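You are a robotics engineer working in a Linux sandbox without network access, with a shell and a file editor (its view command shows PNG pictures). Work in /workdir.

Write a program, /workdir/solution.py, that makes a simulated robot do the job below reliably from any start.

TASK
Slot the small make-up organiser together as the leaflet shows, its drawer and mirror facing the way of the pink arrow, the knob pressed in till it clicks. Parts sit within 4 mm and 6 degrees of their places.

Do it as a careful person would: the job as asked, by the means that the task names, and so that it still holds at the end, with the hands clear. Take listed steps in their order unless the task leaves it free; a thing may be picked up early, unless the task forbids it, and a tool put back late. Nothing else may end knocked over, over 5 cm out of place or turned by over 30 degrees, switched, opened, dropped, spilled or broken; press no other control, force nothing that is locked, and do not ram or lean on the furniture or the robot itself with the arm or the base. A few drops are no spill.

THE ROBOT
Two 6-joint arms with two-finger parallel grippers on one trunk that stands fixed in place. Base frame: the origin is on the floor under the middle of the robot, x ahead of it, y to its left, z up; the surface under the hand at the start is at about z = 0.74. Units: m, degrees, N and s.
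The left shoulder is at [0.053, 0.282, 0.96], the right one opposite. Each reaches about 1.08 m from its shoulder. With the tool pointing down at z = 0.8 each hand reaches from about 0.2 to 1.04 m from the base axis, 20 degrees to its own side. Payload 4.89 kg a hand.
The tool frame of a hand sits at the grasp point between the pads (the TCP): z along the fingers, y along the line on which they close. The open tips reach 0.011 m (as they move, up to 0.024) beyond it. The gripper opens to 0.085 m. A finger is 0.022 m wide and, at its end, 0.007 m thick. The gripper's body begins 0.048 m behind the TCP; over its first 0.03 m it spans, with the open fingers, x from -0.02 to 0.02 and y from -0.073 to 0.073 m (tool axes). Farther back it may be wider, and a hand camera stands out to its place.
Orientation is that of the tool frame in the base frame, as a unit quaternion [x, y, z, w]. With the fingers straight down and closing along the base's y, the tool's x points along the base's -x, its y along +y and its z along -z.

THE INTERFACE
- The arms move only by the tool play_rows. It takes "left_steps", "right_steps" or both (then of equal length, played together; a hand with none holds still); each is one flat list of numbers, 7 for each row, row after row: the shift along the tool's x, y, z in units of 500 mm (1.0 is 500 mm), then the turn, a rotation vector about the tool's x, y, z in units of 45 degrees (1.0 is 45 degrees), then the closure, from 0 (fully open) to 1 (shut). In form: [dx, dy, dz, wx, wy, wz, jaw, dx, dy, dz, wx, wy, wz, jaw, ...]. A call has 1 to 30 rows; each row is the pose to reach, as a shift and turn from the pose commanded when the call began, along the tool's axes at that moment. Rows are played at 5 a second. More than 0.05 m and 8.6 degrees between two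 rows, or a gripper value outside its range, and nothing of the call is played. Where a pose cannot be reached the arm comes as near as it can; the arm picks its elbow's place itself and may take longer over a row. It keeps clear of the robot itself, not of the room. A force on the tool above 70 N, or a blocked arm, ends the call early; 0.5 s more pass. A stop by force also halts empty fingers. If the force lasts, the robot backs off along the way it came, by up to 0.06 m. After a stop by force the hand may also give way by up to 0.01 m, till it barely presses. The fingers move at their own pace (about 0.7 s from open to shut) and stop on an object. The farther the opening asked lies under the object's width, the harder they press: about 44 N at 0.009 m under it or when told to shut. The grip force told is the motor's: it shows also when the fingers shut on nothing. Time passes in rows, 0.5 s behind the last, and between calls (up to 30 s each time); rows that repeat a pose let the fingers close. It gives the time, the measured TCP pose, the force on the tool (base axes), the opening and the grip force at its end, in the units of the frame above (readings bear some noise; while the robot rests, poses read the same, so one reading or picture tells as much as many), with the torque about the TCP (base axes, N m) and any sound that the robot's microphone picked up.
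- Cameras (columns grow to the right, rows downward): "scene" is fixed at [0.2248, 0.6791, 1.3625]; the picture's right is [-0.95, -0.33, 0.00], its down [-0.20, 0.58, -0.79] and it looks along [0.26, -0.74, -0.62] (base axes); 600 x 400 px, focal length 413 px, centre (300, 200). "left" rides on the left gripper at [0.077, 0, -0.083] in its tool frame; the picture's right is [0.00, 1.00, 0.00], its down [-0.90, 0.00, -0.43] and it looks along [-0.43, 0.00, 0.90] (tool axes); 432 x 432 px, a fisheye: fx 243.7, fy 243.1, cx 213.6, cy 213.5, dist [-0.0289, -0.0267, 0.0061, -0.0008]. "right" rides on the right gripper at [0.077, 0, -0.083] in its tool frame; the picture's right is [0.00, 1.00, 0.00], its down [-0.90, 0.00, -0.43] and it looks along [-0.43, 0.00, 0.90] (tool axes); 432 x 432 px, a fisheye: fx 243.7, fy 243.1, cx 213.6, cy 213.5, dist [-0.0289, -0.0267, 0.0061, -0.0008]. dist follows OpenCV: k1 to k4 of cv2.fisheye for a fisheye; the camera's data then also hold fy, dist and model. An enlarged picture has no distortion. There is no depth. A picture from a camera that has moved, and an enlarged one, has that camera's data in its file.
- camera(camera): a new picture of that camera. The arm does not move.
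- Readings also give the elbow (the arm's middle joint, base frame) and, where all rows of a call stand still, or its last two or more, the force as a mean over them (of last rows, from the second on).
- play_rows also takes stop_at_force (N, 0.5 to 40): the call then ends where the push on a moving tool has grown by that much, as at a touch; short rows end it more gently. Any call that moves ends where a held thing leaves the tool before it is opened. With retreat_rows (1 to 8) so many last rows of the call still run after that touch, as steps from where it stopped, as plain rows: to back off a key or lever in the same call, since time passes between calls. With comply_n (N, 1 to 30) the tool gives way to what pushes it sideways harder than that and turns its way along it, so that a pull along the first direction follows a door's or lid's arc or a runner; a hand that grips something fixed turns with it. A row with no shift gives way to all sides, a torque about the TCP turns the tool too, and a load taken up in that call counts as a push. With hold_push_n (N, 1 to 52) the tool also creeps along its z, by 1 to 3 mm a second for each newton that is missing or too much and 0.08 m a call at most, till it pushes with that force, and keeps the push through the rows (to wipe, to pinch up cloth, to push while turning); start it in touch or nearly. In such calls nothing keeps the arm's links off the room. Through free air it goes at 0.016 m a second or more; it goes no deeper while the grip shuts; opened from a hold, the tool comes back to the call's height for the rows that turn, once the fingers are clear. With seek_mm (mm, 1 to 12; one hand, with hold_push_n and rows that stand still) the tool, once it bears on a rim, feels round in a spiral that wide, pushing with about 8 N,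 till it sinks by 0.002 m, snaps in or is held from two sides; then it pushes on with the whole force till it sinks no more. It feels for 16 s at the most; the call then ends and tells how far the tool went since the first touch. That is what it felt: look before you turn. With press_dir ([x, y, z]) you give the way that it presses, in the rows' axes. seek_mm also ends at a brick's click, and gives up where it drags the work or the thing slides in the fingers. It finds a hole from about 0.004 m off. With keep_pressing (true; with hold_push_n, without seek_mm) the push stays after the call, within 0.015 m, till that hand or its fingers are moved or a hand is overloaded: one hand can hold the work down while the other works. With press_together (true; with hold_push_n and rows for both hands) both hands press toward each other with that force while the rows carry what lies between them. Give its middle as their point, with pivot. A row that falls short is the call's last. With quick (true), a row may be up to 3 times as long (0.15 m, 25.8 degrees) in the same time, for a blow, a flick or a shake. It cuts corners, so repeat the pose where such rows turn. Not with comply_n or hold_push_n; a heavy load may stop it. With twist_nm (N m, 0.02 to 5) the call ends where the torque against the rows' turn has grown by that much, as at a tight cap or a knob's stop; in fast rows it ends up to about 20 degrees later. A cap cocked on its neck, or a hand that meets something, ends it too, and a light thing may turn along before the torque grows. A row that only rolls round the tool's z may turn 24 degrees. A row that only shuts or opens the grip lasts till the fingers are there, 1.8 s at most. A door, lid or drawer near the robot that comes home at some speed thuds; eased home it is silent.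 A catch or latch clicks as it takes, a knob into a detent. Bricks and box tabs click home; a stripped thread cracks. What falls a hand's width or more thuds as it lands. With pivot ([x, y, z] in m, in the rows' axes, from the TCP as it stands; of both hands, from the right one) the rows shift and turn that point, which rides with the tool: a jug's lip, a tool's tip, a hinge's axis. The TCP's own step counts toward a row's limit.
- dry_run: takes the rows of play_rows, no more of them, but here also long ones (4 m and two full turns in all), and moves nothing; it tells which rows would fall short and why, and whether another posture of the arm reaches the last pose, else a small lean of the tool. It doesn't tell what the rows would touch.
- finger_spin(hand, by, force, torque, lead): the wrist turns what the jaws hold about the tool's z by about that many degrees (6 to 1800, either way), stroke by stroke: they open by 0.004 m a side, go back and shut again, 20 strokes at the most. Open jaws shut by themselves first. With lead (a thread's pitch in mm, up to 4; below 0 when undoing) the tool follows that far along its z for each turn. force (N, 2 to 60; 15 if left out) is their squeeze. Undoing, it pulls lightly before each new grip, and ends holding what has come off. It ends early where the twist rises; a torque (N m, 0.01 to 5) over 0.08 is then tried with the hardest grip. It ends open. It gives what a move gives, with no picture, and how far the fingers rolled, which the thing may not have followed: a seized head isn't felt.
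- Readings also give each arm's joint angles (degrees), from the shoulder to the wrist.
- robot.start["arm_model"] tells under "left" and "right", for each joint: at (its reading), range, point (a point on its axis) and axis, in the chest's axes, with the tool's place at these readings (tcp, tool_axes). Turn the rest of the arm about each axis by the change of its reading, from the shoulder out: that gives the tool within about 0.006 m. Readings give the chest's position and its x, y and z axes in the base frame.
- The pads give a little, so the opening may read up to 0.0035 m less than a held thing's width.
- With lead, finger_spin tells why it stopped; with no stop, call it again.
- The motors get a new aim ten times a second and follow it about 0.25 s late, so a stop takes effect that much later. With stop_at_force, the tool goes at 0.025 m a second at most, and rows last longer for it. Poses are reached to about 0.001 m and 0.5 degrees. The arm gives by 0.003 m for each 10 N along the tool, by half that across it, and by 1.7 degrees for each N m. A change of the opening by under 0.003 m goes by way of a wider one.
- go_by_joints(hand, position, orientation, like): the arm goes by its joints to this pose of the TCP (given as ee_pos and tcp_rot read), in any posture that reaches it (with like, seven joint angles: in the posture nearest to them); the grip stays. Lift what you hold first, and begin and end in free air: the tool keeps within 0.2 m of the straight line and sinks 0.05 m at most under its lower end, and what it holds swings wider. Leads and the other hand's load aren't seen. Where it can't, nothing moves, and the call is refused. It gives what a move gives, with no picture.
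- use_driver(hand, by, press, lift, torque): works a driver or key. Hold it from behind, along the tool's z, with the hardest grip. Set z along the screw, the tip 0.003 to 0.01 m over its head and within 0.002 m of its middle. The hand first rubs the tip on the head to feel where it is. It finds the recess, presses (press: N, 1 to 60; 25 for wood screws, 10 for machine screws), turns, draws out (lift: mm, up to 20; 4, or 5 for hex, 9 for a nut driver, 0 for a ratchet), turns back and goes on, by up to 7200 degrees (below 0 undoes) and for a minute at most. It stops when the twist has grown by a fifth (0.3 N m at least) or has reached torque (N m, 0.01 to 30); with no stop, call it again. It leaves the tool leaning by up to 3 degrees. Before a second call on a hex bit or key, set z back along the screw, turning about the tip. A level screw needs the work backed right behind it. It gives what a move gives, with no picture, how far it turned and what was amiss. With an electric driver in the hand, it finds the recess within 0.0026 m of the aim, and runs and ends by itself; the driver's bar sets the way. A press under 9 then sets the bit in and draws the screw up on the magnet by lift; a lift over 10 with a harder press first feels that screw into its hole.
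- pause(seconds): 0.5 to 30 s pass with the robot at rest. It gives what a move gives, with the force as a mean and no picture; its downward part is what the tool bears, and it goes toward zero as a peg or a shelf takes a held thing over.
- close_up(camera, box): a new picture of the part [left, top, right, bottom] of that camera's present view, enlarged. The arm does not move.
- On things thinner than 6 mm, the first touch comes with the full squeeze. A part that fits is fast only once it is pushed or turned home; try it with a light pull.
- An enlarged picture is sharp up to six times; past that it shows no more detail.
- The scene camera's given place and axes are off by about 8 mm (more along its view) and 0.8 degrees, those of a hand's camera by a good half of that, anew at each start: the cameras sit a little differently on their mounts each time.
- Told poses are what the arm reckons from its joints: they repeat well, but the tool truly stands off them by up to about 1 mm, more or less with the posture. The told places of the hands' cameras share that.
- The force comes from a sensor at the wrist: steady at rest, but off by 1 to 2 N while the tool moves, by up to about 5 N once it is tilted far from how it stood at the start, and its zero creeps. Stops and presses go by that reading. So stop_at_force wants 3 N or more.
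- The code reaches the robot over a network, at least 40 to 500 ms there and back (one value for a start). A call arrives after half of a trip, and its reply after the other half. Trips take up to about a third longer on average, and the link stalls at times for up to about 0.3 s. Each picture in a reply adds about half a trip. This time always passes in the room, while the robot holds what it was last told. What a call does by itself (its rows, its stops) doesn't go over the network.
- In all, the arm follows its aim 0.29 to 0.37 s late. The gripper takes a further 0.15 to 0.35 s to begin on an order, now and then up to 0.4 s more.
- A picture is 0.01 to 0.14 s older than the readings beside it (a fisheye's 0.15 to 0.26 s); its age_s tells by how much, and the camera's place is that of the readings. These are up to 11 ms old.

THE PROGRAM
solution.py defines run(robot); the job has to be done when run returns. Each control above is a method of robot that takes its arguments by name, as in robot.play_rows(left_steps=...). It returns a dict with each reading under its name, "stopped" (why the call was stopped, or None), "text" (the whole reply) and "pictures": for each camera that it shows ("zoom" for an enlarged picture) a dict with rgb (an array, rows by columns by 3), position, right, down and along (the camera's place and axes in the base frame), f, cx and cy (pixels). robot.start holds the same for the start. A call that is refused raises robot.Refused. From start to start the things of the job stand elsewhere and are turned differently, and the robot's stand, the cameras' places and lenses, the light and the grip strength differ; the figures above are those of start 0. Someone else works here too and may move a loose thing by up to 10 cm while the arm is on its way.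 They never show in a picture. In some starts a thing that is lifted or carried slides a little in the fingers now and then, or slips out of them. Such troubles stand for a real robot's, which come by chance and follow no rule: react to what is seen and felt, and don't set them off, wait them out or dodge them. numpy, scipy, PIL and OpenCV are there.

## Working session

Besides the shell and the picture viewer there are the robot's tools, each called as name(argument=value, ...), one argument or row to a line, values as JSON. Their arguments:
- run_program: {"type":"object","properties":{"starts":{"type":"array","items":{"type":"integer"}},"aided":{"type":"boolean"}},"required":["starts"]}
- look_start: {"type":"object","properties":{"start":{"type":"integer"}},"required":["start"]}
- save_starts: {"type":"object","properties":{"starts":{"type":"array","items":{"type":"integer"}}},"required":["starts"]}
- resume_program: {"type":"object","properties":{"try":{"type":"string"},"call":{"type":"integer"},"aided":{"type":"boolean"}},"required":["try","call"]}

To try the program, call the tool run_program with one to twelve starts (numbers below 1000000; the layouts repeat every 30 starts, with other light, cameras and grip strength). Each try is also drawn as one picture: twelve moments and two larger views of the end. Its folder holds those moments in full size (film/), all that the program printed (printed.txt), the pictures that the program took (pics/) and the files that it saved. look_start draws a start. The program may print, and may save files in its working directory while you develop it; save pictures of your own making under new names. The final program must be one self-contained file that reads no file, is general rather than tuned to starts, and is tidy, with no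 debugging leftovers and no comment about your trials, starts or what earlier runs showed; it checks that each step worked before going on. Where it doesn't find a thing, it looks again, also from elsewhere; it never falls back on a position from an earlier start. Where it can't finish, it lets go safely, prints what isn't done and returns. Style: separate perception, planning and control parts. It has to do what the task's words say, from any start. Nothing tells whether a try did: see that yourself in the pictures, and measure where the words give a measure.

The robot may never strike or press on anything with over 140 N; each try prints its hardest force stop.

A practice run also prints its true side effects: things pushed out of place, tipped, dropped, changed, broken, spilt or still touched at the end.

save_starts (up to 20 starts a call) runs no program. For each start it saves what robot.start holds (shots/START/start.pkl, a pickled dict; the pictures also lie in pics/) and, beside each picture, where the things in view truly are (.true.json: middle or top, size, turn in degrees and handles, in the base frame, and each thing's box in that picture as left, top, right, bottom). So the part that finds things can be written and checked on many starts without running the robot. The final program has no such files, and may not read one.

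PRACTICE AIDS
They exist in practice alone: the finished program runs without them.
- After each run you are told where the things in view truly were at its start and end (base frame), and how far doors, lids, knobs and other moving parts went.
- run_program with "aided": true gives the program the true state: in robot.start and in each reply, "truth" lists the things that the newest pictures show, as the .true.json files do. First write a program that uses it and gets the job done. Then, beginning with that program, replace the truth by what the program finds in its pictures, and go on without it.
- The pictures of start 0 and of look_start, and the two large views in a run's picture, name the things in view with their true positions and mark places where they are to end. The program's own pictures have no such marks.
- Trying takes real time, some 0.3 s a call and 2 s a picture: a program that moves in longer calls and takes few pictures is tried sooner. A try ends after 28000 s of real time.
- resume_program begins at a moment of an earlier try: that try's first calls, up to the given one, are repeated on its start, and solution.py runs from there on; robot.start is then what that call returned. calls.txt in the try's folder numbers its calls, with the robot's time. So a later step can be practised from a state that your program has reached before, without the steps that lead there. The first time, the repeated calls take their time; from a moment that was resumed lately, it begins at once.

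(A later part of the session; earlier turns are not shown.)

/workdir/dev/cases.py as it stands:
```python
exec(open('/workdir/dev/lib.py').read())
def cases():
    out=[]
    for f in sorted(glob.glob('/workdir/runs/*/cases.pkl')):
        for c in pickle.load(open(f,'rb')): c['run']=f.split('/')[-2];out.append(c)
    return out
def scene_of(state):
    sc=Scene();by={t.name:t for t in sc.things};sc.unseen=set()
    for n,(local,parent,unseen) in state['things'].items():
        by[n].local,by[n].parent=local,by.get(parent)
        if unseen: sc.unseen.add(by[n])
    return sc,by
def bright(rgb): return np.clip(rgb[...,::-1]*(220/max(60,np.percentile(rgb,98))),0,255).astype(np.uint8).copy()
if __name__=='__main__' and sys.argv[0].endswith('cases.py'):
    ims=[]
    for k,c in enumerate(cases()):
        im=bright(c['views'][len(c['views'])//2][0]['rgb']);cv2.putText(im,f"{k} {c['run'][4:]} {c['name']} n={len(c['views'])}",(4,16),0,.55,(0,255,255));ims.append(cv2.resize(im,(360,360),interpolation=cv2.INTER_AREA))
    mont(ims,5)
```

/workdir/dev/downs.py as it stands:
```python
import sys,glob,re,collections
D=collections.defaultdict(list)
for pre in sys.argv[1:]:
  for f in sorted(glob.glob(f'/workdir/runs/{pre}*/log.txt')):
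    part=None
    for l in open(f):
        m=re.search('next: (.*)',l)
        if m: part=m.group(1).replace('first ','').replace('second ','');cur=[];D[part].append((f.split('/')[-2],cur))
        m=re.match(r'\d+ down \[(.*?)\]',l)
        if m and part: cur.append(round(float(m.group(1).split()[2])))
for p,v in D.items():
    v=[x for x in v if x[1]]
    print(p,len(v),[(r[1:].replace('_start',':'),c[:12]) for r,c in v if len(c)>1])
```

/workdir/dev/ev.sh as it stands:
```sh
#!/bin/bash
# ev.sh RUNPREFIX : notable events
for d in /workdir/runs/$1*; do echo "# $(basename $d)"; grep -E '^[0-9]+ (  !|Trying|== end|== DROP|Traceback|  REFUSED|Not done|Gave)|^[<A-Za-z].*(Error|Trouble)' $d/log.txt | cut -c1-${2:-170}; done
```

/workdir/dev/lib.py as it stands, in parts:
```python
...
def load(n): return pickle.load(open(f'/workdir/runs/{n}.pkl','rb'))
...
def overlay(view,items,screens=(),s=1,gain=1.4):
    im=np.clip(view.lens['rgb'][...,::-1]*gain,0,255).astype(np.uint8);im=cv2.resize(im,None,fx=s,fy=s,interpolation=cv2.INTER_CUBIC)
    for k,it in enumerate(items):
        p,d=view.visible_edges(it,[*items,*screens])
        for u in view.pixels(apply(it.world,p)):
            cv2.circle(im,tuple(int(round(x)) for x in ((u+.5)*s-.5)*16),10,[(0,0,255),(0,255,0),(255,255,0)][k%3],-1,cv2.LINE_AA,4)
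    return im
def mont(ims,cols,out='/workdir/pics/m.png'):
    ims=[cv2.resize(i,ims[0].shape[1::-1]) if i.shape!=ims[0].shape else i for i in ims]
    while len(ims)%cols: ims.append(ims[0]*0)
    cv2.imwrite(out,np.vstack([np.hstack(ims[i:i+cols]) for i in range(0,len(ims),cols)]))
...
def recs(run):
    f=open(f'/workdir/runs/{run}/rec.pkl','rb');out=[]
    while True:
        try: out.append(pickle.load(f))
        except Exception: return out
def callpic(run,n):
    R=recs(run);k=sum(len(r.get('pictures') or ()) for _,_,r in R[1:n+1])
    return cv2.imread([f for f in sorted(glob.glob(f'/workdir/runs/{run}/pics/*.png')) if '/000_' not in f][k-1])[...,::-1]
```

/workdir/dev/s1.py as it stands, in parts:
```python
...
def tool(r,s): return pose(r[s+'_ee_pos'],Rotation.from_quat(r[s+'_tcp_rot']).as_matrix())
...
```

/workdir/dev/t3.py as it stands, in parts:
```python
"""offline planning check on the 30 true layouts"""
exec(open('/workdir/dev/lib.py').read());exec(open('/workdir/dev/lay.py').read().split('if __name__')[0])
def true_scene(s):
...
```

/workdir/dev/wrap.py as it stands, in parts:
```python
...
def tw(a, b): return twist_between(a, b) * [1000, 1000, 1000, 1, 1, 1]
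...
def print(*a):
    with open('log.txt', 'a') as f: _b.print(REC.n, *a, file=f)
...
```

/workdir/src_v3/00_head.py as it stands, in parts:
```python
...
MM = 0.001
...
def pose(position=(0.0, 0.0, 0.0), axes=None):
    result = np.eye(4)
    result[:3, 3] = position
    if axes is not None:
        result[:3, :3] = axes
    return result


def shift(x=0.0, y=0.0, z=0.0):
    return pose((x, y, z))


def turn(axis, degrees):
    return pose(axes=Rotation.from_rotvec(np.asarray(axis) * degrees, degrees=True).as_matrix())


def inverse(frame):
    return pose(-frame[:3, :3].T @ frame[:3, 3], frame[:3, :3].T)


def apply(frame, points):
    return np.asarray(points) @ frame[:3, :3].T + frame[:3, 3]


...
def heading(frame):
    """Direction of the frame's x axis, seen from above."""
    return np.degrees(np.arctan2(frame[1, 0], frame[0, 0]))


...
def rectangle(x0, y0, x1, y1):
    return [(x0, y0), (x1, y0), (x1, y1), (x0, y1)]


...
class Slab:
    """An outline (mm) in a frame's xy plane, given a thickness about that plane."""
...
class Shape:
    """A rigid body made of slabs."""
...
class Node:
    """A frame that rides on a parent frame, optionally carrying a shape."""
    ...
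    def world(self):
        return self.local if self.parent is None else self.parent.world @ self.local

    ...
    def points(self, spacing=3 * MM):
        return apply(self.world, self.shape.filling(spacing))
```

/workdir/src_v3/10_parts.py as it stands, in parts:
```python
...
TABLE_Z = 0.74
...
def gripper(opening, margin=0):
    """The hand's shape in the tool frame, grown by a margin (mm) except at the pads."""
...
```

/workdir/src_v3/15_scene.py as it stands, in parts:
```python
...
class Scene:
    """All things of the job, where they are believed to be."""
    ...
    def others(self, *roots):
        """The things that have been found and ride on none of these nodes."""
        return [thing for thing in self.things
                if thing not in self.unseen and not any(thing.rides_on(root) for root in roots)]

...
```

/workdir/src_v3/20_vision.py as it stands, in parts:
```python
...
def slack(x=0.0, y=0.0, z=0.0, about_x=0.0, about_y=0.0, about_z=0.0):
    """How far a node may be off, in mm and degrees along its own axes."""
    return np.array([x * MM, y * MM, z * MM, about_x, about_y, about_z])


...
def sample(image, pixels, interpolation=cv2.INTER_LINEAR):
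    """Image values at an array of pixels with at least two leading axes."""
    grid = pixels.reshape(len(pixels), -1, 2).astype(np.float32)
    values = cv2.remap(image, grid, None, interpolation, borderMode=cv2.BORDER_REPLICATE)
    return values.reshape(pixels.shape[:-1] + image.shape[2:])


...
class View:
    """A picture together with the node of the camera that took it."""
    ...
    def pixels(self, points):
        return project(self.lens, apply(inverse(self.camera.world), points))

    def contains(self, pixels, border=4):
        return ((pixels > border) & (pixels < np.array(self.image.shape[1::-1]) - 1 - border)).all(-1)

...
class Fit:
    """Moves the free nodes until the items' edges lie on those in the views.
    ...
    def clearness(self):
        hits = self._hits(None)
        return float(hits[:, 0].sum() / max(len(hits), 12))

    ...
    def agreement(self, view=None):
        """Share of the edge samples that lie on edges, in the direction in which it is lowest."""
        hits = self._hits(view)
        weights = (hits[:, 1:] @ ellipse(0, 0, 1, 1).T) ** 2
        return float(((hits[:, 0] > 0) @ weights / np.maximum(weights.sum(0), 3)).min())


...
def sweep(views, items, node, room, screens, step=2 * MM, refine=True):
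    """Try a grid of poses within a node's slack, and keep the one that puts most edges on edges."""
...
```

```bash
cd /workdir; dev/ev.sh 022 130 | grep -v "heard: \|it sank\|held thing left"; python3 dev/downs.py 022
```

```text
# 022_start14
90 == DROPPED first tall wall
91 Trying again: the first tall wall has slipped out of the fingers.
192 == DROPPED second tall wall
193 Trying again: the second tall wall has slipped out of the fingers.
277 Trying again: the second tall wall is nowhere to be seen.
361 Trying again: the second tall wall is nowhere to be seen.
445 Trying again: the second tall wall is nowhere to be seen.
529 Trying again: the second tall wall is nowhere to be seen.
613 Gave up: the second tall wall is nowhere to be seen
617 == end call 617 t=1855.3 real 3409 cpu 1360
# 022_start16
213 == DROPPED second divider
214 Trying again: the second divider has slipped out of the fingers.
266 == DROPPED first pocket front
267 Trying again: the first pocket front has slipped out of the fingers.
375 == DROPPED drawer
376 Trying again: the drawer has slipped out of the fingers.
534 == end call 534 t=1092.7 real 1980 cpu 302
# 022_start17
70   ! t=151.2 right hand out of reach, approached as far as the arm can: row 6 (row 6: joint 3 at its end (1 is at the shoulder);
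70 Trying again: the right arm did not get where it was sent.
71   ! t=152.5 right hand out of reach, approached as far as the arm can: row 2 (row 2: joint 3 at its end (1 is at the shoulder);
73   ! t=154.3 right hand out of reach, approached as far as the arm can: row 2 (row 2: joint 3 at its end (1 is at the shoulder);
73 Trying again: the right arm did not get where it was sent.
74   ! t=155.6 right hand out of reach, approached as far as the arm can: row 2 (row 2: joint 3 at its end (1 is at the shoulder);
190 == DROPPED first divider
191 Trying again: the first divider has slipped out of the fingers.
225 Trying again: the floor is not where it was.
243 Trying again: the floor is not where it was.
261 Trying again: the floor is not where it was.
287 Trying again: the floor is not where it was.
307 Gave up: the floor is not where it was
322 == end call 322 t=692.3 real 1176 cpu 178
# 022_start18
111 == DROPPED second tall wall
112 Trying again: the second tall wall has slipped out of the fingers.
138 Trying again: the second tall wall is not where it was.
247 Trying again: the second tall wall cannot be passed on.
329 Trying again: the second tall wall cannot be passed on.
410 Trying again: the second tall wall cannot be passed on.
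491 Gave up: the second tall wall cannot be passed on
498 == end call 498 t=530.8 real 1121 cpu 226
# 022_start19
88 == DROPPED first tall wall
89 Trying again: the first tall wall has slipped out of the fingers.
192 == DROPPED second low side
193 Trying again: the second low side has slipped out of the fingers.
484 == DROPPED mirror
485 Trying again: the mirror has slipped out of the fingers.
529 == end call 529 t=1014.2 real 2018 cpu 306
# 022_start21
81   ! t=161.6 right hand out of reach, approached as far as the arm can: row 9 (row 9: joint 3 at its end (1 is at the shoulder);
81 Trying again: the right arm did not get where it was sent.
123 == DROPPED second tall wall
124 Trying again: the second tall wall has slipped out of the fingers.
250 == DROPPED second divider
251 Trying again: the second divider has slipped out of the fingers.
493 == DROPPED mirror
494 Trying again: the mirror has slipped out of the fingers.
537 == end call 537 t=1152.3 real 2119 cpu 330
# 022_start23
89 == DROPPED first tall wall
90 Trying again: the first tall wall has slipped out of the fingers.
231 == DROPPED first divider
232 Trying again: the first divider has slipped out of the fingers.
510 == DROPPED mirror
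511 Trying again: the mirror has slipped out of the fingers.
597 Trying again: the mirror is nowhere to be seen.
655 == end call 655 t=1495.9 real 2839 cpu 569
# 022_start24
112 == DROPPED second tall wall
113 Trying again: the second tall wall has slipped out of the fingers.
137   ! t=296.5 left hand out of reach, approached as far as the arm can: row 7 (row 7: the arm would meet the other arm; short by
137 Trying again: the left arm did not get where it was sent.
143   ! t=312.0 left hand out of reach, approached as far as the arm can: row 7 (row 7: the arm would meet the other arm; short by
143 Trying again: the left arm did not get where it was sent.
149   ! t=328.2 left hand out of reach, approached as far as the arm can: row 7 (row 7: the arm would meet the other arm; short by
149 Trying again: the left arm did not get where it was sent.
155   ! t=345.0 left hand out of reach, approached as far as the arm can: row 6 (row 6: the arm would meet the other arm; short by
155 Trying again: the left arm did not get where it was sent.
161   ! t=362.5 left hand out of reach, approached as far as the arm can: row 7 (row 7: the arm would meet the other arm; short by
161 Gave up: the left arm did not get where it was sent
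165 == end call 165 t=367.6 real 768 cpu 171
tall wall 13 []
low side 10 [('22:16', [8, 0])]
divider 8 [('22:21', [7, 0]), ('22:23', [7, 0])]
pocket front 8 [('22:19', [7, 0]), ('22:21', [8, 0])]
back 4 []
drawer 4 []
knob 0 []
cover 4 [('22:19', [22, 5, 5, 5, 1])]
mirror 4 []
```

```bash
cd /workdir && lg(){ awk -v a=$2 -v b=$3 '$1>=a && $1<=b' runs/$1/log.txt | cut -c1-${4:-190}; }; echo 14; lg 022_start14 192 277 | grep -v "knocked"; echo 17; lg 022_start17 60 80 260; lg 022_start17 190 262; echo 18; lg 022_start18 111 170 220; echo 24; lg 022_start24 112 143 260; echo 21; lg 022_start21 60 83 260
```

```text
14
192   ! t=469.8 heard: thud
192 == DROPPED second tall wall
193 Trying again: the second tall wall has slipped out of the fingers.
210 fallen [-69, -33] False 0.39 0.15 [503.8 104.0 825.7 yaw -68.7 tilt 114.7]
226 fallen [13] True 0.63 0.29 [408.2 30.7 735.3 yaw 177.2 tilt 8.5]
242 fallen [22, 39] False 0.38 0.43 [535.3 576.5 746.9 yaw 0.8 tilt 62.3]
258 fallen [-62, -43] False 0.38 0.21 [502.0 142.2 839.1 yaw -34.7 tilt 118.8]
277 fallen [-22, -7, 13] False 0.41 0.36 [517.6 132.3 805.4 yaw -112.0 tilt 78.7]
277 Trying again: the second tall wall is nowhere to be seen.
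17
60 between 0.84 0.45 -5
61 grip right 0 0.0147 [ 1.6 -1.1 -0.3] [-0.61  0.66 -0.88  0.06  0.2   0.22]
70   ! t=151.2 right hand out of reach, approached as far as the arm can: row 6 (row 6: joint 3 at its end (1 is at the shoulder); short by 0.01 m and 0.0 degrees)
70 Trying again: the right arm did not get where it was sent.
71   ! t=152.5 right hand out of reach, approached as far as the arm can: row 2 (row 2: joint 3 at its end (1 is at the shoulder); short by 0.017 m and 0.0 degrees)
73   ! t=154.3 right hand out of reach, approached as far as the arm can: row 2 (row 2: joint 3 at its end (1 is at the shoulder); short by 0.013 m and 0.0 degrees)
73 Trying again: the right arm did not get where it was sent.
74   ! t=155.6 right hand out of reach, approached as far as the arm can: row 2 (row 2: joint 3 at its end (1 is at the shoulder); short by 0.005 m and 0.0 degrees)
190   ! t=404.5 heard: thud
190 == DROPPED first divider
191 Trying again: the first divider has slipped out of the fingers.
210 knocked floor [ 0.23  0.55 -0.06]
210 knocked knob [-0.   -0.22  0.  ]
210 knocked wide rack [0.18 1.3  0.14]
210 knocked long rack [-1.99  0.12  0.1 ]
210 fallen [201, 212] True 0.82 0.8 [421.8 75.7 751.4 yaw -99.9 tilt 3.0]
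214 between 0.5 0.75 17
217 between 0.67 0.72 14
218 grip left 0.0 0.0048 [-0.1 -0.4  0.1] [ 0.51  0.14 -0.02 -0.02 -0.03 -0.2 ]
225    fits [0.47, 0.62] [1.0, 0.68] [-0.25 -0.08]
225 measure floor [-0.51 -0.74 -0.86  0.16] part [ 0.26 -0.19 -1.2  -0.1   0.31  0.14] miss [  0.91   0.8  110.62  -0.42   0.47   0.08]
225 Trying again: the floor is not where it was.
233 search right floor 0.47 0.43 [756.7 242.3 750.6 yaw 45.1 tilt 0.0] [0.88, 0.83, 0.59, 0.81]
235 search left floor 0.47 0.59 [408.9 1.9 750.6 yaw -99.6 tilt 0.0] [1.19, 1.01, 0.94, 0.9]
243    fits [0.37, 0.62] [0.84, 0.65] [-0.72 -0.17]
243 measure floor [ 0.62 -0.31 -0.88 -0.23] part [ 1.95  0.01 -7.89 -0.02 -0.96  0.05] miss [  1.07  -0.02 103.78  -0.13  -0.83   0.22]
243 Trying again: the floor is not where it was.
251 search right floor 0.51 0.46 [410.7 3.1 750.6 yaw 80.3 tilt 0.0] [1.03, 0.85, 0.88, 0.89]
253 search left floor 0.4 0.59 [409.0 1.0 750.6 yaw -99.6 tilt 0.0] [1.1, 0.95, 0.88, 0.88]
261    fits [0.48, 0.6] [1.0, 0.69] [-0.41 -0.11]
261 measure floor [-0.91  0.02 -0.99  0.05] part [-0.15  0.03  0.41 -0.    0.03  0.1 ] miss [  0.64  -0.14 112.82  -0.08  -0.04   0.2 ]
261 Trying again: the floor is not where it was.
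18
111   ! t=239.4 heard: thud
111 == DROPPED second tall wall
112 Trying again: the second tall wall has slipped out of the fingers.
129 knocked floor [0. 0. 0.]
129 knocked knob holder [ 0.74 -1.17  0.46]
129 knocked knob [-0.01 -1.87  0.01]
129 knocked wide rack [-1.69 -1.13  0.16]
129 knocked long rack [-0.91 -0.59  0.21]
129 fallen [928] True 0.7 0.83 [452.0 43.0 755.2 yaw -3.1 tilt 37.3]
133 picking right 24 [468.2 -4.8 840.3 yaw 86.7 tilt 52.7] [[-0.   -1.   -0.  ]
135 between 0.79 0.61 43
138 between 0.23 0.47 -4
138 Trying again: the second tall wall is not where it was.
156 knocked floor [0. 0. 0.]
156 knocked knob holder [-0.37  0.12 -0.11]
156 knocked knob [-0.   -0.49 -0.  ]
156 knocked wide rack [-0.18 -0.54  0.09]
156 knocked long rack [0.16 0.49 0.04]
156 fallen [977] True 0.72 0.82 [451.8 43.1 755.0 yaw -3.0 tilt 37.5]
160 picking right 24 [468.3 -4.9 839.8 yaw 87.0 tilt 52.5] [[-0.   -1.   -0.  ]
162 between 0.79 0.62 45
165 between 0.39 0.47 -4
166 grip right 3.1248474792333987 0.0241 [ 0.6 -2.   1. ] [-0.12 -0.38 -0.1   0.4  -0.06 -0.12]
169    dry [] left hand would fall short: row 2, 3 (row 2: the arm would meet the other arm; short by 0.114 m and 33.0 degrees; no clear posture reaches the last po
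24
112   ! t=226.7 heard: thud
112 == DROPPED second tall wall
113 Trying again: the second tall wall has slipped out of the fingers.
130 knocked floor [0.19 0.56 0.09]
130 knocked wide rack [ 0.04  0.79 -0.01]
130 knocked long rack [0. 0. 0.]
130 fallen [813] True 0.83 0.71 [537.2 92.6 804.1 yaw 177.9 tilt 90.0]
131    dry ['[557.1 43.8 875.2 yaw -119.1 tilt 61.4]'] left hand would fall short: row 4, 5, 6 (row 4: the arm would meet the other arm; short by 0.005 m and 14.0 degrees; another posture of the arm reache
132 picking left 5 [558.0 57.9 876.2 yaw -119.1 tilt 61.4] [[  0.5    0.    -0.87]
135 between 0.73 0.78 22
137   ! t=296.5 left hand out of reach, approached as far as the arm can: row 7 (row 7: the arm would meet the other arm; short by 0.005 m and 0.0 degrees)
137 Trying again: the left arm did not get where it was sent.
138    dry ['[557.1 43.8 875.2 yaw -119.1 tilt 61.4]'] left hand would fall short: row 1, 2, 3 (row 1: the arm would meet the other arm; short by 0.03 m and 0.0 degrees; another posture of the arm reaches 
139 picking left 5 [558.0 57.9 876.2 yaw -119.1 tilt 61.4] [[  0.5    0.    -0.87]
141 between 0.73 0.78 22
143   ! t=312.0 left hand out of reach, approached as far as the arm can: row 7 (row 7: the arm would meet the other arm; short by 0.005 m and 0.0 degrees)
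143 Trying again: the left arm did not get where it was sent.
21
62 knob [True, True] [(0.67, [0.0, -0.0, 1.0]), (0.48, [0.1, 0.1, -1.0])] 0.42 1.5 [506.1 -73.5 756.6 yaw -0.0 tilt 1.7]
64    dry ['[305.3 204.0 763.8 yaw 80.0 tilt 55.0]', '[304.7 199.6 767.3 yaw -101.2 tilt 12.0]'] right hand would fall short: row 2, 4 (row 2: joint 3 at its end (1 is at the shoulder); short by 0.005 m and 1.0 degrees; another posture of the arm 
65 lay right [494.9 -78.2 771.6 yaw 22.5 tilt 30.0] -> [300.4 204.0 763.8 yaw 100.0 tilt 55.0] [302.9 190.3 750.4 yaw 23.7 tilt 83.7]
68 knob track 0.78 [-0.66  0.16  0.    0.    0.   -0.  ]
71 between 0.89 0.77 28
72 grip right 0 0.0147 [ 1.8 -0.4 -0.5] [ 0.57 -0.28  0.42 -0.01 -0.02  0.17]
81   ! t=161.6 right hand out of reach, approached as far as the arm can: row 9 (row 9: joint 3 at its end (1 is at the shoulder); short by 0.006 m and 0.0 degrees)
81 Trying again: the right arm did not get where it was sent.
```

```bash
cd /workdir && export OMP_NUM_THREADS=1; cat dev/fc.py dev/f4.py; python3 - <<'EOF'
exec(open('/workdir/dev/lib.py').read())
ims=[]
def add(rgb,t):
    g=220/np.percentile(rgb,98); im=np.clip(rgb[...,::-1]*g,0,255).astype(np.uint8).copy(); cv2.putText(im,t,(4,14),0,.5,(0,255,255)); ims.append(im)
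c=pickle.load(open('runs/022_start14/fall_210.pkl','rb'));print(c['spot'])
for k in (0,2,4): add(c['views'][k][0]['rgb'],'14')
for n in (223,224): add(callpic('022_start17',n),'17:%d'%n)
c=pickle.load(open('runs/022_start18/fall_129.pkl','rb'));add(c['views'][2][0]['rgb'],'18')
c=pickle.load(open('runs/022_start24/fall_130.pkl','rb'));add(c['views'][2][0]['rgb'],'24')
import glob
f=sorted(glob.glob('runs/022_start23/fall_5*.pkl'))[0];c=pickle.load(open(f,'rb'));add(c['views'][2][0]['rgb'],f[-12:]);print(c['spot'])
mont(ims,4)
EOF
awk '$1>=510 && $1<=625' runs/022_start23/log.txt | grep -v knocked | cut -c1-150; grep "fits" runs/022_start17/log.txt | head -12
```

```text
"""fc.py RUN:CALL... : overlay of the found pose on the views of a fit_fallen case"""
exec(open('/workdir/dev/cases.py').read())
def case(key):
    run,n=key.split(':');c=pickle.load(open(f'/workdir/runs/{run}/fall_{n}.pkl','rb'));sc,by=scene_of(c['state'])
    return c,sc,by[c['name']],[View(l,Node(w)) for l,w in c['views']]
def draw(v,sc,part,known=True):
    im=bright(v.lens['rgb']);items=sc.group(part);scr=sc.others(part)
    for it in (scr if known else [])+items:
        p,d=v.visible_edges(it,[*items,*scr])
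        for u in v.pixels(apply(it.world,p)): cv2.circle(im,tuple(int(round(x)) for x in u*16),10,(0,0,255) if it in items else (0,255,0),-1,cv2.LINE_AA,4)
    return im
if sys.argv[0].endswith('fc.py'):
    ims=[]
    for key in sys.argv[1:]:
        c,sc,part,views=case(key);part.local=c['found'][0]
        ims+=[draw(views[k],sc,part) for k in (0,1,2,4) if k<len(views)]
    mont(ims,4)
import sys;args=sys.argv[1:];sys.argv=['x']
exec(open('/workdir/dev/fc.py').read())
for key in args:
    c,sc,part,views=case(key);part.fallen=c.get('fallen',shift(z=.006)@part.local);t=time.time();print(key,end=' ')
    for thing in sc.others():
        if thing.parent is None and np.linalg.norm(thing.world[:2,3]-c['spot'][:2])<.2:
            b=thing.local;a=fit_on_table(views[len(views)//2],sc.group(thing),thing,sc.others(),15);print(thing.name[:6],round(a,2),tw(b,thing.local)[[0,1,5]].round(1),end=';')
            if a<.55: thing.local=b
    print()
    r=fit_fallen(views,c['grey'],sc,part,c['spot']);print('   ',r,'%.0fs'%(time.time()-t),flush=True)
[0.52 0.19 0.77]
[ 0.49 -0.12  0.77]
510 == DROPPED mirror
511 Trying again: the mirror has slipped out of the fingers.
529 fallen [52] False 0.45 0.05 [585.3 -104.2 808.2 yaw 81.0 tilt 149.6]
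545 fallen [53, 86, 164] False 0.79 0.2 [493.0 -123.3 856.0 yaw -90.9 tilt 15.6]
562 fallen [25] False 0.37 0.03 [564.4 117.6 774.4 yaw 99.2 tilt 37.5]
581 fallen [21] False 0.36 0.38 [497.5 -115.0 840.5 yaw 91.0 tilt 4.5]
597 fallen [21, 42] True 0.95 0.29 [493.7 -122.3 854.7 yaw -90.7 tilt 15.5]
597 Trying again: the mirror is nowhere to be seen.
613 fallen [65] False 0.51 0.04 [585.1 -110.3 807.9 yaw 92.3 tilt 153.1]
98    fits [0.73, 0.75] [0.77, 0.82] [ 0.25 -0.2 ]
103    fits [0.73, 0.69] [0.73, 0.75] [ 0.36 -0.2 ]
120    fits [0.73, 0.71] [0.72, 0.87] [-0.15  0.05]
125    fits [0.78, 0.7] [0.74, 0.8] [-0.31 -0.14]
143    fits [0.68, 0.73] [0.94, 0.83] [-0.04 -0.27]
147    fits [0.85, 0.71] [1.0, 0.86] [ 0.36 -0.26]
152    fits [0.88, 0.72] [0.98, 0.84] [ 0.17 -0.06]
170    fits [0.55, 0.72] [0.89, 0.88] [-0.26 -0.13]
175    fits [0.57, 0.72] [0.85, 0.83] [-0.09  0.13]
225    fits [0.47, 0.62] [1.0, 0.68] [-0.25 -0.08]
243    fits [0.37, 0.62] [0.84, 0.65] [-0.72 -0.17]
261    fits [0.48, 0.6] [1.0, 0.69] [-0.41 -0.11]
```

View /workdir/pics/m.png

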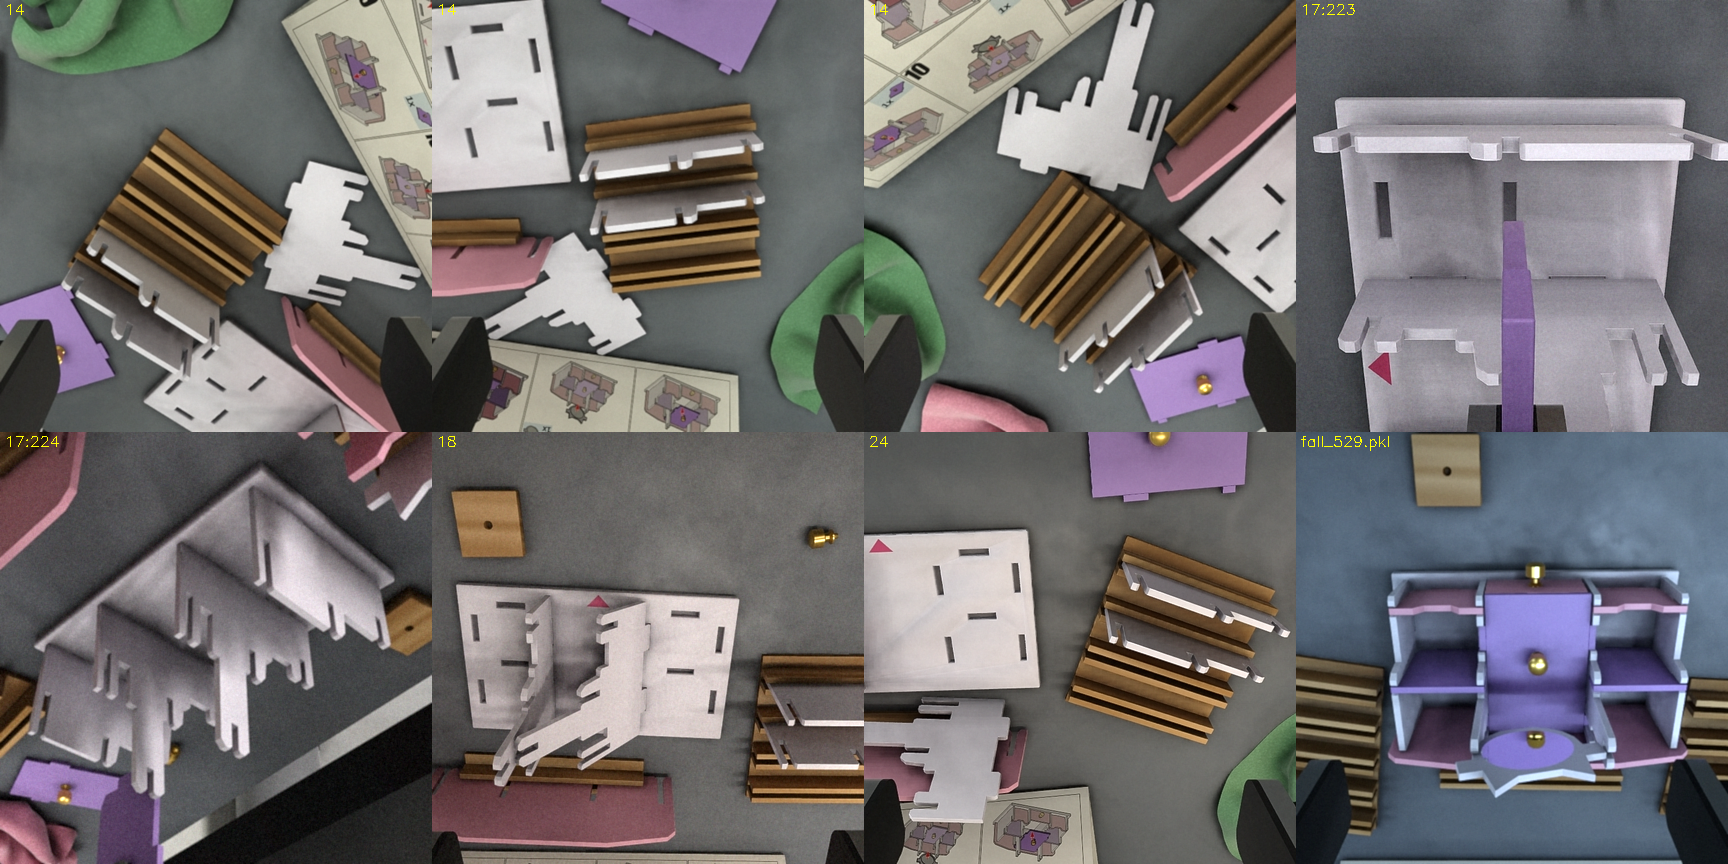

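```bash
cd /workdir && cat src/25_search.py; python3 - <<'EOF'
import json,glob
for s in range(30):
    for f in sorted(glob.glob(f'/workdir/shots/{s}/pics/*.true.json')):
        T=json.load(open(f));T=T if isinstance(T,list) else T.get('things',T)
        L=[t for t in T if t['name']=='leaflet']
        if L: print(s,{k:v for k,v in L[0].items() if k in('centre','size','yaw','tilt')});break
EOF
```

```text
# =============================================================================
# Perception: searching pictures for things by their colours
# =============================================================================

HUES = {"wood": (30, 16, 0.35), "gold": (44, 16, 0.35), "pink": (345, 22, 0.18), "lilac": (275, 28, 0.18)}
CELL = 3 * MM


def ramp(values, low, high):
    return np.clip((values - low) / (high - low), 0, 1)


def table_grid(low, high, height=TABLE_Z):
    xs, ys = np.meshgrid(np.arange(low[0], high[0], CELL), np.arange(low[1], high[1], CELL), indexing="ij")
    return np.dstack([xs, ys, np.full_like(xs, height)])


def table_colour(view):
    """The colour of the bare table, which is the commonest one near the robot."""
    pixels = view.pixels(table_grid((0.28, -0.25), (0.58, 0.3)))
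    colours = sample(view.image, pixels)[view.contains(pixels)]
    colour = np.percentile(colours, 40, axis=0)
    for _ in range(3):
        distance = np.linalg.norm(colours - colour, axis=1)
        colour = colours[distance <= np.percentile(distance, 25)].mean(0)
    return colour


def colour_maps(image, grey):
    """For each colour's name, how well each pixel shows it (0 to 1)."""
    hue, saturation, value = cv2.split(cv2.cvtColor((image / grey).astype(np.float32), cv2.COLOR_RGB2HSV))
    maps = {"white": ramp(value, 1.2, 1.9) * ramp(saturation, 0.25, 0.15)}
    for name, (middle, spread, least) in HUES.items():
        off = np.abs((hue - middle + 180) % 360 - 180)
        maps[name] = (ramp(off, 1.3 * spread, 0.7 * spread) * ramp(saturation, 0.7 * least, 1.3 * least)
                      * ramp(value, 0.2, 0.35))
    return maps


def stencil(points, labels, eye, origin):
    """Paint labelled points as an eye sees them against the table, in cells about an origin."""
    flat = eye[:2] + (points[:, :2] - eye[:2]) * (eye[2] - TABLE_Z) / (eye[2] - points[:, 2:])
    cells = np.round((flat - origin) / CELL).astype(int)
    corner = cells.min(0) - 4
    picture = np.zeros(cells.max(0) - corner + 5, np.uint8)
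    order = np.argsort(points[:, 2])
    picture[tuple((cells - corner)[order].T)] = labels[order]
    closed = cv2.morphologyEx(picture, cv2.MORPH_CLOSE, np.ones((3, 3), np.uint8))
    return np.where(picture > 0, picture, closed), corner


def silhouette(view, items, border=0):
    """The pixels that the items' outlines enclose."""
    mask = np.zeros(view.image.shape[:2], np.uint8)
    for item in items:
        pixels = view.pixels(item.points())
        cv2.fillConvexPoly(mask, cv2.convexHull(np.clip(pixels, -2000, 2000).round().astype(np.int32)), 1)
    return cv2.dilate(mask, np.ones((2 * border + 1,) * 2, np.uint8)) > 0


def distinct(finds, count):
    """The best few of some (score, pose) pairs that differ from each other."""
    kept = []
    for score, found in sorted(finds, key=lambda entry: -entry[0]):
        if len(kept) < count and all(np.greater(gap(found, other), (0.02, 20)).any() for _, other in kept):
            kept.append((score, found))
    return kept


class ColourSearch:
    """Slides and turns a group of items over the table till their colours match a view's."""

    def __init__(self, view, grey, root, items, known):
        self.view = view
        self.colours = sorted({item.colour for item in items})
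        maps, unexplained = colour_maps(view.image, grey), ~silhouette(view, known, 1)
        self.maps = [(maps[colour] * unexplained).astype(np.float32) for colour in self.colours]
        clouds = [apply(inverse(root.world) @ item.world, item.shape.filling(CELL)) for item in items]
        self.points = np.vstack(clouds)
        self.labels = np.repeat([self.colours.index(item.colour) + 1 for item in items], list(map(len, clouds)))

    def scan(self, guess, angles, low, high):
        """For each turn of a guessed pose, its best few places and their scores."""
        grid = table_grid(np.subtract(low, 0.24), np.add(high, 0.24))
        pixels = self.view.pixels(grid)
        plans = [sample(layer, pixels) * self.view.contains(pixels) for layer in self.maps]
        middle = guess[:3, 3]
        for angle in angles:
            turned = pose(middle) @ turn(Z, angle) @ pose(-middle) @ guess
            picture, corner = stencil(apply(turned, self.points), self.labels,
                                      self.view.camera.world[:3, 3], middle[:2])
            if np.greater(picture.shape, grid.shape[:2]).any():
                continue
            rim = (cv2.dilate(picture, np.ones((9, 9), np.uint8)) > 0) & (picture == 0)
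            areas = np.bincount(picture.ravel(), minlength=len(plans) + 1)[1:] + 1
            scores = 0
            for label, (plan, area) in enumerate(zip(plans, areas), 1):
                weights = ((picture == label) / area - rim / rim.sum()).astype(np.float32)
                scores += cv2.matchTemplate(plan, weights, cv2.TM_CCORR) * np.sqrt(area) / np.sqrt(areas).sum()
            spots = grid[:scores.shape[0], :scores.shape[1], :2] - corner * CELL
            scores[((spots < low) | (spots > high)).any(2)] = -1
            for _ in range(3):
                cell = np.unravel_index(scores.argmax(), scores.shape)
                yield float(scores[cell]), shift(*(spots[cell] - middle[:2])) @ turned
                cv2.circle(scores, (int(cell[1]), int(cell[0])), 8, -1, -1)

    def places(self, guess, low, high):
        """The likeliest poses between two corners of the table, with their scores."""
        rough = distinct(self.scan(guess, range(0, 360, 10), low, high), 8)
        return distinct([found for _, place in rough for found in
                         self.scan(place, range(-9, 10, 3), place[:2, 3] - 0.05, place[:2, 3] + 0.05)], 4)
0 {'centre': [0.75, 0.048, 0.873], 'size': [0.42, 0.193, 0.265], 'yaw': -99.0, 'tilt': 0}
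5 {'centre': [0.726, 0.033, 0.873], 'size': [0.42, 0.193, 0.265], 'yaw': -91.0, 'tilt': 0}
7 {'centre': [0.727, -0.072, 0.873], 'size': [0.42, 0.193, 0.265], 'yaw': -87.0, 'tilt': 0}
9 {'centre': [0.768, -0.023, 0.873], 'size': [0.42, 0.193, 0.265], 'yaw': -90.0, 'tilt': 0}
11 {'centre': [0.699, -0.108, 0.873], 'size': [0.42, 0.193, 0.265], 'yaw': -89.0, 'tilt': 0}
17 {'centre': [0.782, 0.082, 0.873], 'size': [0.42, 0.193, 0.265], 'yaw': -89.0, 'tilt': 0}
24 {'centre': [0.733, -0.025, 0.873], 'size': [0.42, 0.193, 0.265], 'yaw': -84.0, 'tilt': 0}
27 {'centre': [0.743, 0.009, 0.873], 'size': [0.42, 0.193, 0.265], 'yaw': -91.0, 'tilt': 0}
```

```bash
cd /workdir && export OMP_NUM_THREADS=1; cat > dev/lf.py <<'EOF'
exec(open('/workdir/dev/lib.py').read())
import os
def wide(run):
    """calibrated fisheye views of the survey"""
    R=recs(run);n=min(int(os.path.basename(f)[5:-4]) for f in glob.glob(f'/workdir/runs/{run}/state*.pkl'));st=pickle.load(open(f'/workdir/runs/{run}/state{n}.pkl','rb'));out={};last=None
    for k,(name,kw,r) in enumerate(R[:n+1]):
        if 'left_ee_pos' in r: last=r
        if name=='camera':
            s=kw['camera'];tool=pose(last[s+'_ee_pos'],Rotation.from_quat(last[s+'_tcp_rot']).as_matrix());out[s]=(k,r['pictures'][s],tool@st['hands'][s][1],st['hands'][s][3])
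    sc=Scene();by={t.name:t for t in sc.things};sc.unseen={sc.knob}
    for nm,(l,p,u) in st['things'].items(): by[nm].local=l
    return sc,{s:(View(dict(p,rgb=callpic(run,k).copy()),Node(c)),g) for s,(k,p,c,g) in out.items()}
if __name__=='__main__':
    ims=[]
    for run,c,yaw in (('022_start17',(.782,.082),1),('022_start24',(.733,-.025),6),('018_start9',(.768,-.023),0),('018_start27',(.743,.009),-1)):
        sc,V=wide(run)
        for s,(v,g) in V.items():
            lf=Node(shift(*c,TABLE_Z)@turn(Z,yaw)@shift(-.0965),None,Shape([Slab(rectangle(0,-210,327,210),2,turn(Y,-54))],10*MM))
            px=v.pixels(lf.points(.01));px=px[v.contains(px)];h=cv2.cvtColor((sample(v.image,px[None])/g).astype(np.float32),cv2.COLOR_RGB2HSV)[0]
            print(run,s,np.percentile(h,[25,50,75],axis=0).T.ravel())
            ims.append(overlay(v,[lf],gain=220/np.percentile(v.image,98)))
    mont(ims,4)
EOF
python3 dev/lf.py
```

```text
022_start17 right [33.76 41.29 53.46  0.09  0.12  0.14  0.39  0.85  2.01]
022_start17 left [33.99 40.33 50.37  0.08  0.12  0.14  0.33  0.84  1.98]
022_start24 right [ 38.4   45.37 117.68   0.05   0.07   0.09   0.33   1.38   2.12]
022_start24 left [ 39.86  46.96 160.     0.04   0.07   0.09   0.64   1.49   2.35]
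018_start9 right [ 42.3   58.34 190.     0.09   0.11   0.17   0.19   1.22   2.07]
018_start9 left [ 39.82  75.02 192.75   0.07   0.1    0.12   0.2    0.45   1.64]
018_start27 right [39.93 47.26 76.88  0.06  0.08  0.1   0.2   0.98  1.75]
018_start27 left [40.46 50.7  72.87  0.05  0.07  0.11  0.31  1.15  2.19]
```

View /workdir/pics/m.png

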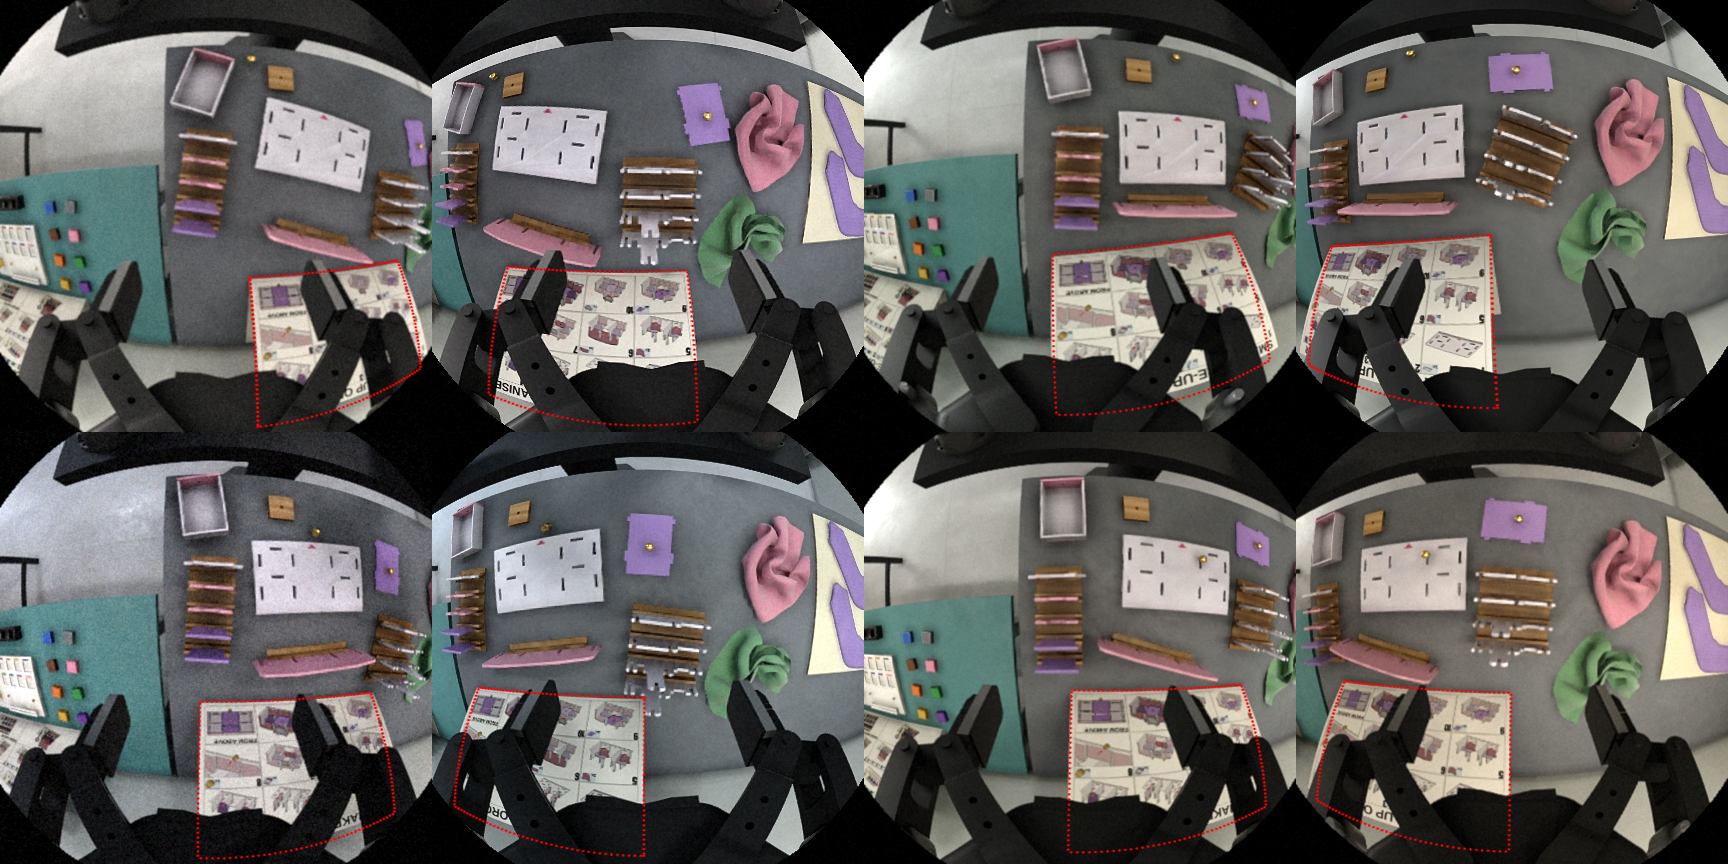

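```bash
cd /workdir && export OMP_NUM_THREADS=1; cat > dev/lf2.py <<'EOF'
__name__='x';exec(open('/workdir/dev/lf.py').read())
T={0:(.75,.048,-9),5:(.726,.033,-1),7:(.727,-.072,3),9:(.768,-.023,0),11:(.699,-.108,1),17:(.782,.082,1),24:(.733,-.025,6),27:(.743,.009,-1),8:(.789,.07,0)}
S=Shape([Slab(rectangle(0,-210,327,210),2,turn(Y,-54))],10*MM)
for d in sorted(glob.glob('runs/01[578]_*')+glob.glob('runs/022*')):
    run=d[5:];s=int(run.split('start')[1])
    try: sc,V=wide(run)
    except Exception as e: print(run,e);continue
    views=[v for v,g in V.values()];t=time.time()
    tools=[Node(v.camera.world@inverse(pose((.077,0,-.083),np.c_[(0,1,0),(-.9,0,-.43),(-.43,0,.9)])),None,gripper(.085)) for v in views]
    g0=shift(0.1)@pose(sc.racks[2].world[:3,3]);lf=Node(g0,None,S);scr=sc.others()+tools
    sweep(views,[lf],lf,slack(70,130,about_z=12),scr,6*MM)
    f=Fit(views,[lf],{lf:slack(3,3,about_z=1)},scr,(4,3))
    c=apply(lf.world,.0965*X)
    print(run,round(f.agreement(),2),round(f.clearness(),2),tw(g0,lf.world)[[0,1,5]].round(),(np.r_[c[:2],heading(lf.world)]-T[s])*[1e3,1e3,1] if s in T else '','%.1fs'%(time.time()-t))
EOF
python3 dev/lf2.py
```

```text
015_start1 0.73 0.71 [  5. -18.  -3.]  0.7s
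015_start13 0.66 0.6 [-14.  49.   4.]  0.6s
015_start2 0.48 0.62 [-35.  29.  -4.]  0.6s
015_start4 0.62 0.61 [-13. -52.  -2.]  0.6s
017_start3 0.59 0.59 [ 15. -11.   2.]  0.6s
017_start5 0.66 0.57 [-49.  39.   0.] [1.56 3.34 1.12] 0.6s
017_start6 0.71 0.68 [27. 34. -3.]  0.7s
017_start7 0.74 0.74 [-20.  22.   3.] [2.73 0.56 0.04] 0.6s
018_start1 0.69 0.7 [  5. -18.  -3.]  0.6s
018_start10 0.59 0.68 [-32. -11.  -6.]  0.6s
018_start12 0.73 0.7 [-7. -2.  6.]  0.6s
018_start13 0.62 0.59 [-14.  48.   4.]  0.6s
018_start20 0.82 0.77 [-33. -29.   0.]  0.6s
018_start27 0.75 0.73 [-16.  45.  -1.] [ 2.44 -1.32 -0.12] 0.6s
018_start8 0.52 0.47 [-29. -34.  -1.] [ 2.09 -5.12 -1.08] 0.6s
018_start9 0.7 0.72 [  4. -12.  -0.] [ 2.31  0.37 -0.21] 0.6s
022_start14 0.45 0.53 [ 22.  97. -10.]  0.7s
022_start16 0.66 0.67 [-41.  38.  -5.]  0.7s
022_start17 0.75 0.68 [-11.  80.   1.] [3.14 2.66 0.09] 0.6s
022_start18 0.75 0.74 [11. 36. -1.]  0.6s
022_start19 0.54 0.51 [-13.  56.  -4.]  0.6s
022_start21 0.47 0.52 [ 9. -2.  7.]  0.6s
022_start23 0.72 0.69 [26. -4. -0.]  0.6s
022_start24 0.74 0.71 [ -9. -34.   6.] [ 3.5  -3.39  0.12] 0.7s
```

```bash
cd /workdir && export OMP_NUM_THREADS=1; awk '$1>=489' runs/022_start18/log.txt | cut -c1-200;  awk '$1>=166 && $1<=180' runs/022_start18/log.txt | cut -c1-220; python3 - <<'EOF'
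exec(open('/workdir/dev/lib.py').read())
R=recs('022_start18')
for n in range(491,499):
    r=R[n][2]; print(n,R[n][0],list(R[n][1]),r.get('right_ee_pos'),r.get('right_opening'),(r.get('stopped') or r['text'][:80] if R[n][0]=='dry_run' else r.get('stopped') or '')[:100])
EOF
awk '$1>=612 && $1<=655' runs/022_start23/log.txt | grep -v knocked | cut -c1-150; sed -n '/next: cover/,/next: mirror/p' runs/022_start19/log.txt | grep -v " rub \[\|dry" | cut -c1-150
```

```text
 [19.   14.25 96.  ]]
 [19.   14.25 96.  ]]
489    dry [] left hand would fall short: row 1, 2 (row 1: the arm would meet the other arm; short by 0.138 m and 34.0 degrees; no clear posture reaches the last po
491    dry [] left hand would fall short: row 2, 3 (row 2: the arm would meet the other arm; short by 0.09 m and 30.0 degrees; no clear posture reaches the last pos
491 Gave up: the second tall wall cannot be passed on
496 == checkpoint call 496 t=530.8 end
498 == end call 498 t=530.8 real 1121 cpu 226
166 grip right 3.1248474792333987 0.0241 [ 0.6 -2.   1. ] [-0.12 -0.38 -0.1   0.4  -0.06 -0.12]
169    dry [] left hand would fall short: row 2, 3 (row 2: the arm would meet the other arm; short by 0.114 m and 33.0 degrees; no clear posture reaches the last po
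171    dry [] left hand would fall short: row 4, 5 (row 4: the arm would meet the other arm; short by 0.051 m and 75.0 degrees; no clear posture reaches the last po
173    dry [] left hand would fall short: row 1, 2 (row 1: the arm would meet the other arm; short by 0.168 m and 34.0 degrees; no clear posture reaches the last po
175    dry [] left hand would fall short: row 2, 3 (row 2: the arm would meet the other arm; short by 0.082 m and 43.0 degrees; no clear posture reaches the last po
177    dry [] left hand would fall short: row 2, 3 (row 2: the arm would meet the other arm; short by 0.058 m and 28.0 degrees; no clear posture reaches the last po
179    dry [] left hand would fall short: row 2, 3, 4 (row 2: the arm would meet the other arm; short by 0.022 m and 12.0 degrees; no clear posture reaches the last
491 dry_run ['left_steps'] None None left hand would fall short: row 2, 3 (row 2: the arm would meet the other arm; s
492 play_rows ['right_steps'] [0.4687, -0.0047, 1.0075] 0.0238 
493 dry_run ['right_steps'] None None every row is in reach
494 play_rows ['right_steps'] [0.4055, 0.1584, 1.0072] 0.0238 
495 play_rows ['right_steps', 'stop_at_force'] [0.4055, 0.1589, 0.8602] 0.0238 
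496 play_rows ['right_steps', 'stop_at_force'] [0.4056, 0.1591, 0.8551] 0.0238 stopped in row 3 (right hand): the force on the tool changed by as much as was asked; the commanded 
497 close_up ['camera', 'box'] None None 
498 close_up ['camera', 'box'] None None 
613 fallen [65] False 0.51 0.04 [585.1 -110.3 807.9 yaw 92.3 tilt 153.1]
629 fallen [55, 109, 157] True 0.77 0.23 [492.9 -123.4 855.5 yaw -90.8 tilt 15.7]
630 picking right 5 [491.5 -107.2 913.3 yaw 89.2 tilt 15.7] [[ 0.    0.   -1.  ]
632 between 0.75 0.8 32
635 between 0.86 0.73 21
636 grip right 0.0 0.0048 [ 1.3  1.4 -0.2] [ 0.19  0.08 -0.16 -0.29 -0.21 -0.06]
643    fits [0.72, 0.83] [0.61, 0.83] [ 0.3  -0.15]
643 measure floor [ 0.39  0.17  0.49 -0.12] part [-0.9   0.18  0.85 -0.06  0.29 -0.12] miss [-0.96  0.03 74.39 -0.15  0.33  0.16]
645 down [ 0.68  0.34 -0.21  0.17 -0.16  0.16] True [ 0.3  0.4 -0.3]
648    fits [0.8, 0.78] [0.67, 0.84] [-0.3   0.01]
648 measure floor [ 0.46  0.03 -0.02  0.07] part [-0.74  0.01  0.4   0.01  0.44 -0.1 ] miss [-0.46  0.22  0.23  0.24  0.32 -0.01]
653 == checkpoint call 653 t=1495.9 end
655 == end call 655 t=1495.9 real 2839 cpu 569
430 == checkpoint call 430 t=823.2 next: cover
436 track cover 0.72 [ 0.28 -0.04 -0.02]
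439 between 0.75 0.68 38
440 grip left 0.0 0.0147 [0.6 0.6 0.6] [-0.24 -0.64  0.07  0.06 -0.1  -0.05]
447    fits [0.59, 0.85] [0.83, 0.6] [-0.14  0.42]
447 measure floor [ 0.04  6.2   0.14 -1.54] part [  2.84  -0.5   -1.91  -0.51   2.63 -14.89] miss [  4.2   -8.03 129.36   2.57 -18.17 -13.64]
451    fits [0.67, 0.87] [0.79, 0.73] [-0.16  0.47]
451 measure floor [-0.08  0.01  0.33 -0.04] part [-0.04  0.02  0.14 -0.08  0.01 -0.01] miss [  0.17  -1.87 129.57  -0.07 -20.94  -0.16]
454 down [  0.65  -0.15  22.22   0.18 -11.89  -0.12] True [ 0.4  0.6 -1. ]
455 lift off [-0.06 -0.15  0.04]
456 down [-2.14 -1.18  4.93 -0.03 -1.83  0.01] True [1.4 0.9 0.3]
457 lift off [0.   0.   0.02]
458 down [-1.55 -1.47  5.3  -0.2  -1.85  0.17] True [-0.1  1.   1.3]
459 lift off [0.01 0.02 0.01]
460 down [-1.07 -0.07  4.67 -0.19 -1.28  0.17] True [ 0.3  0.8 -0.6]
463    fits [0.6, 0.89] [0.78, 0.8] [-0.04  0.13]
463 measure floor [-0.5  -0.6  -0.22  0.1 ] part [ 1.07  0.03  1.54  1.2  -4.81  0.14] miss [ 0.43  0.54  6.46  1.04 -6.11  0.24]
465 down [-1.03 -0.45  1.16  0.03  1.36  0.09] True [-0.4  0.7  0. ]
468    fits [0.66, 0.86] [0.76, 0.92] [-0.18  0.08]
468 measure floor [-0.47 -0.12  0.16  0.1 ] part [ 0.49  0.14 -0.45  0.23 -0.96 -0.08] miss [-0.1  -0.17  0.54  0.24  0.4  -0.09]
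471 == checkpoint call 471 t=898.4 next: mirror
```

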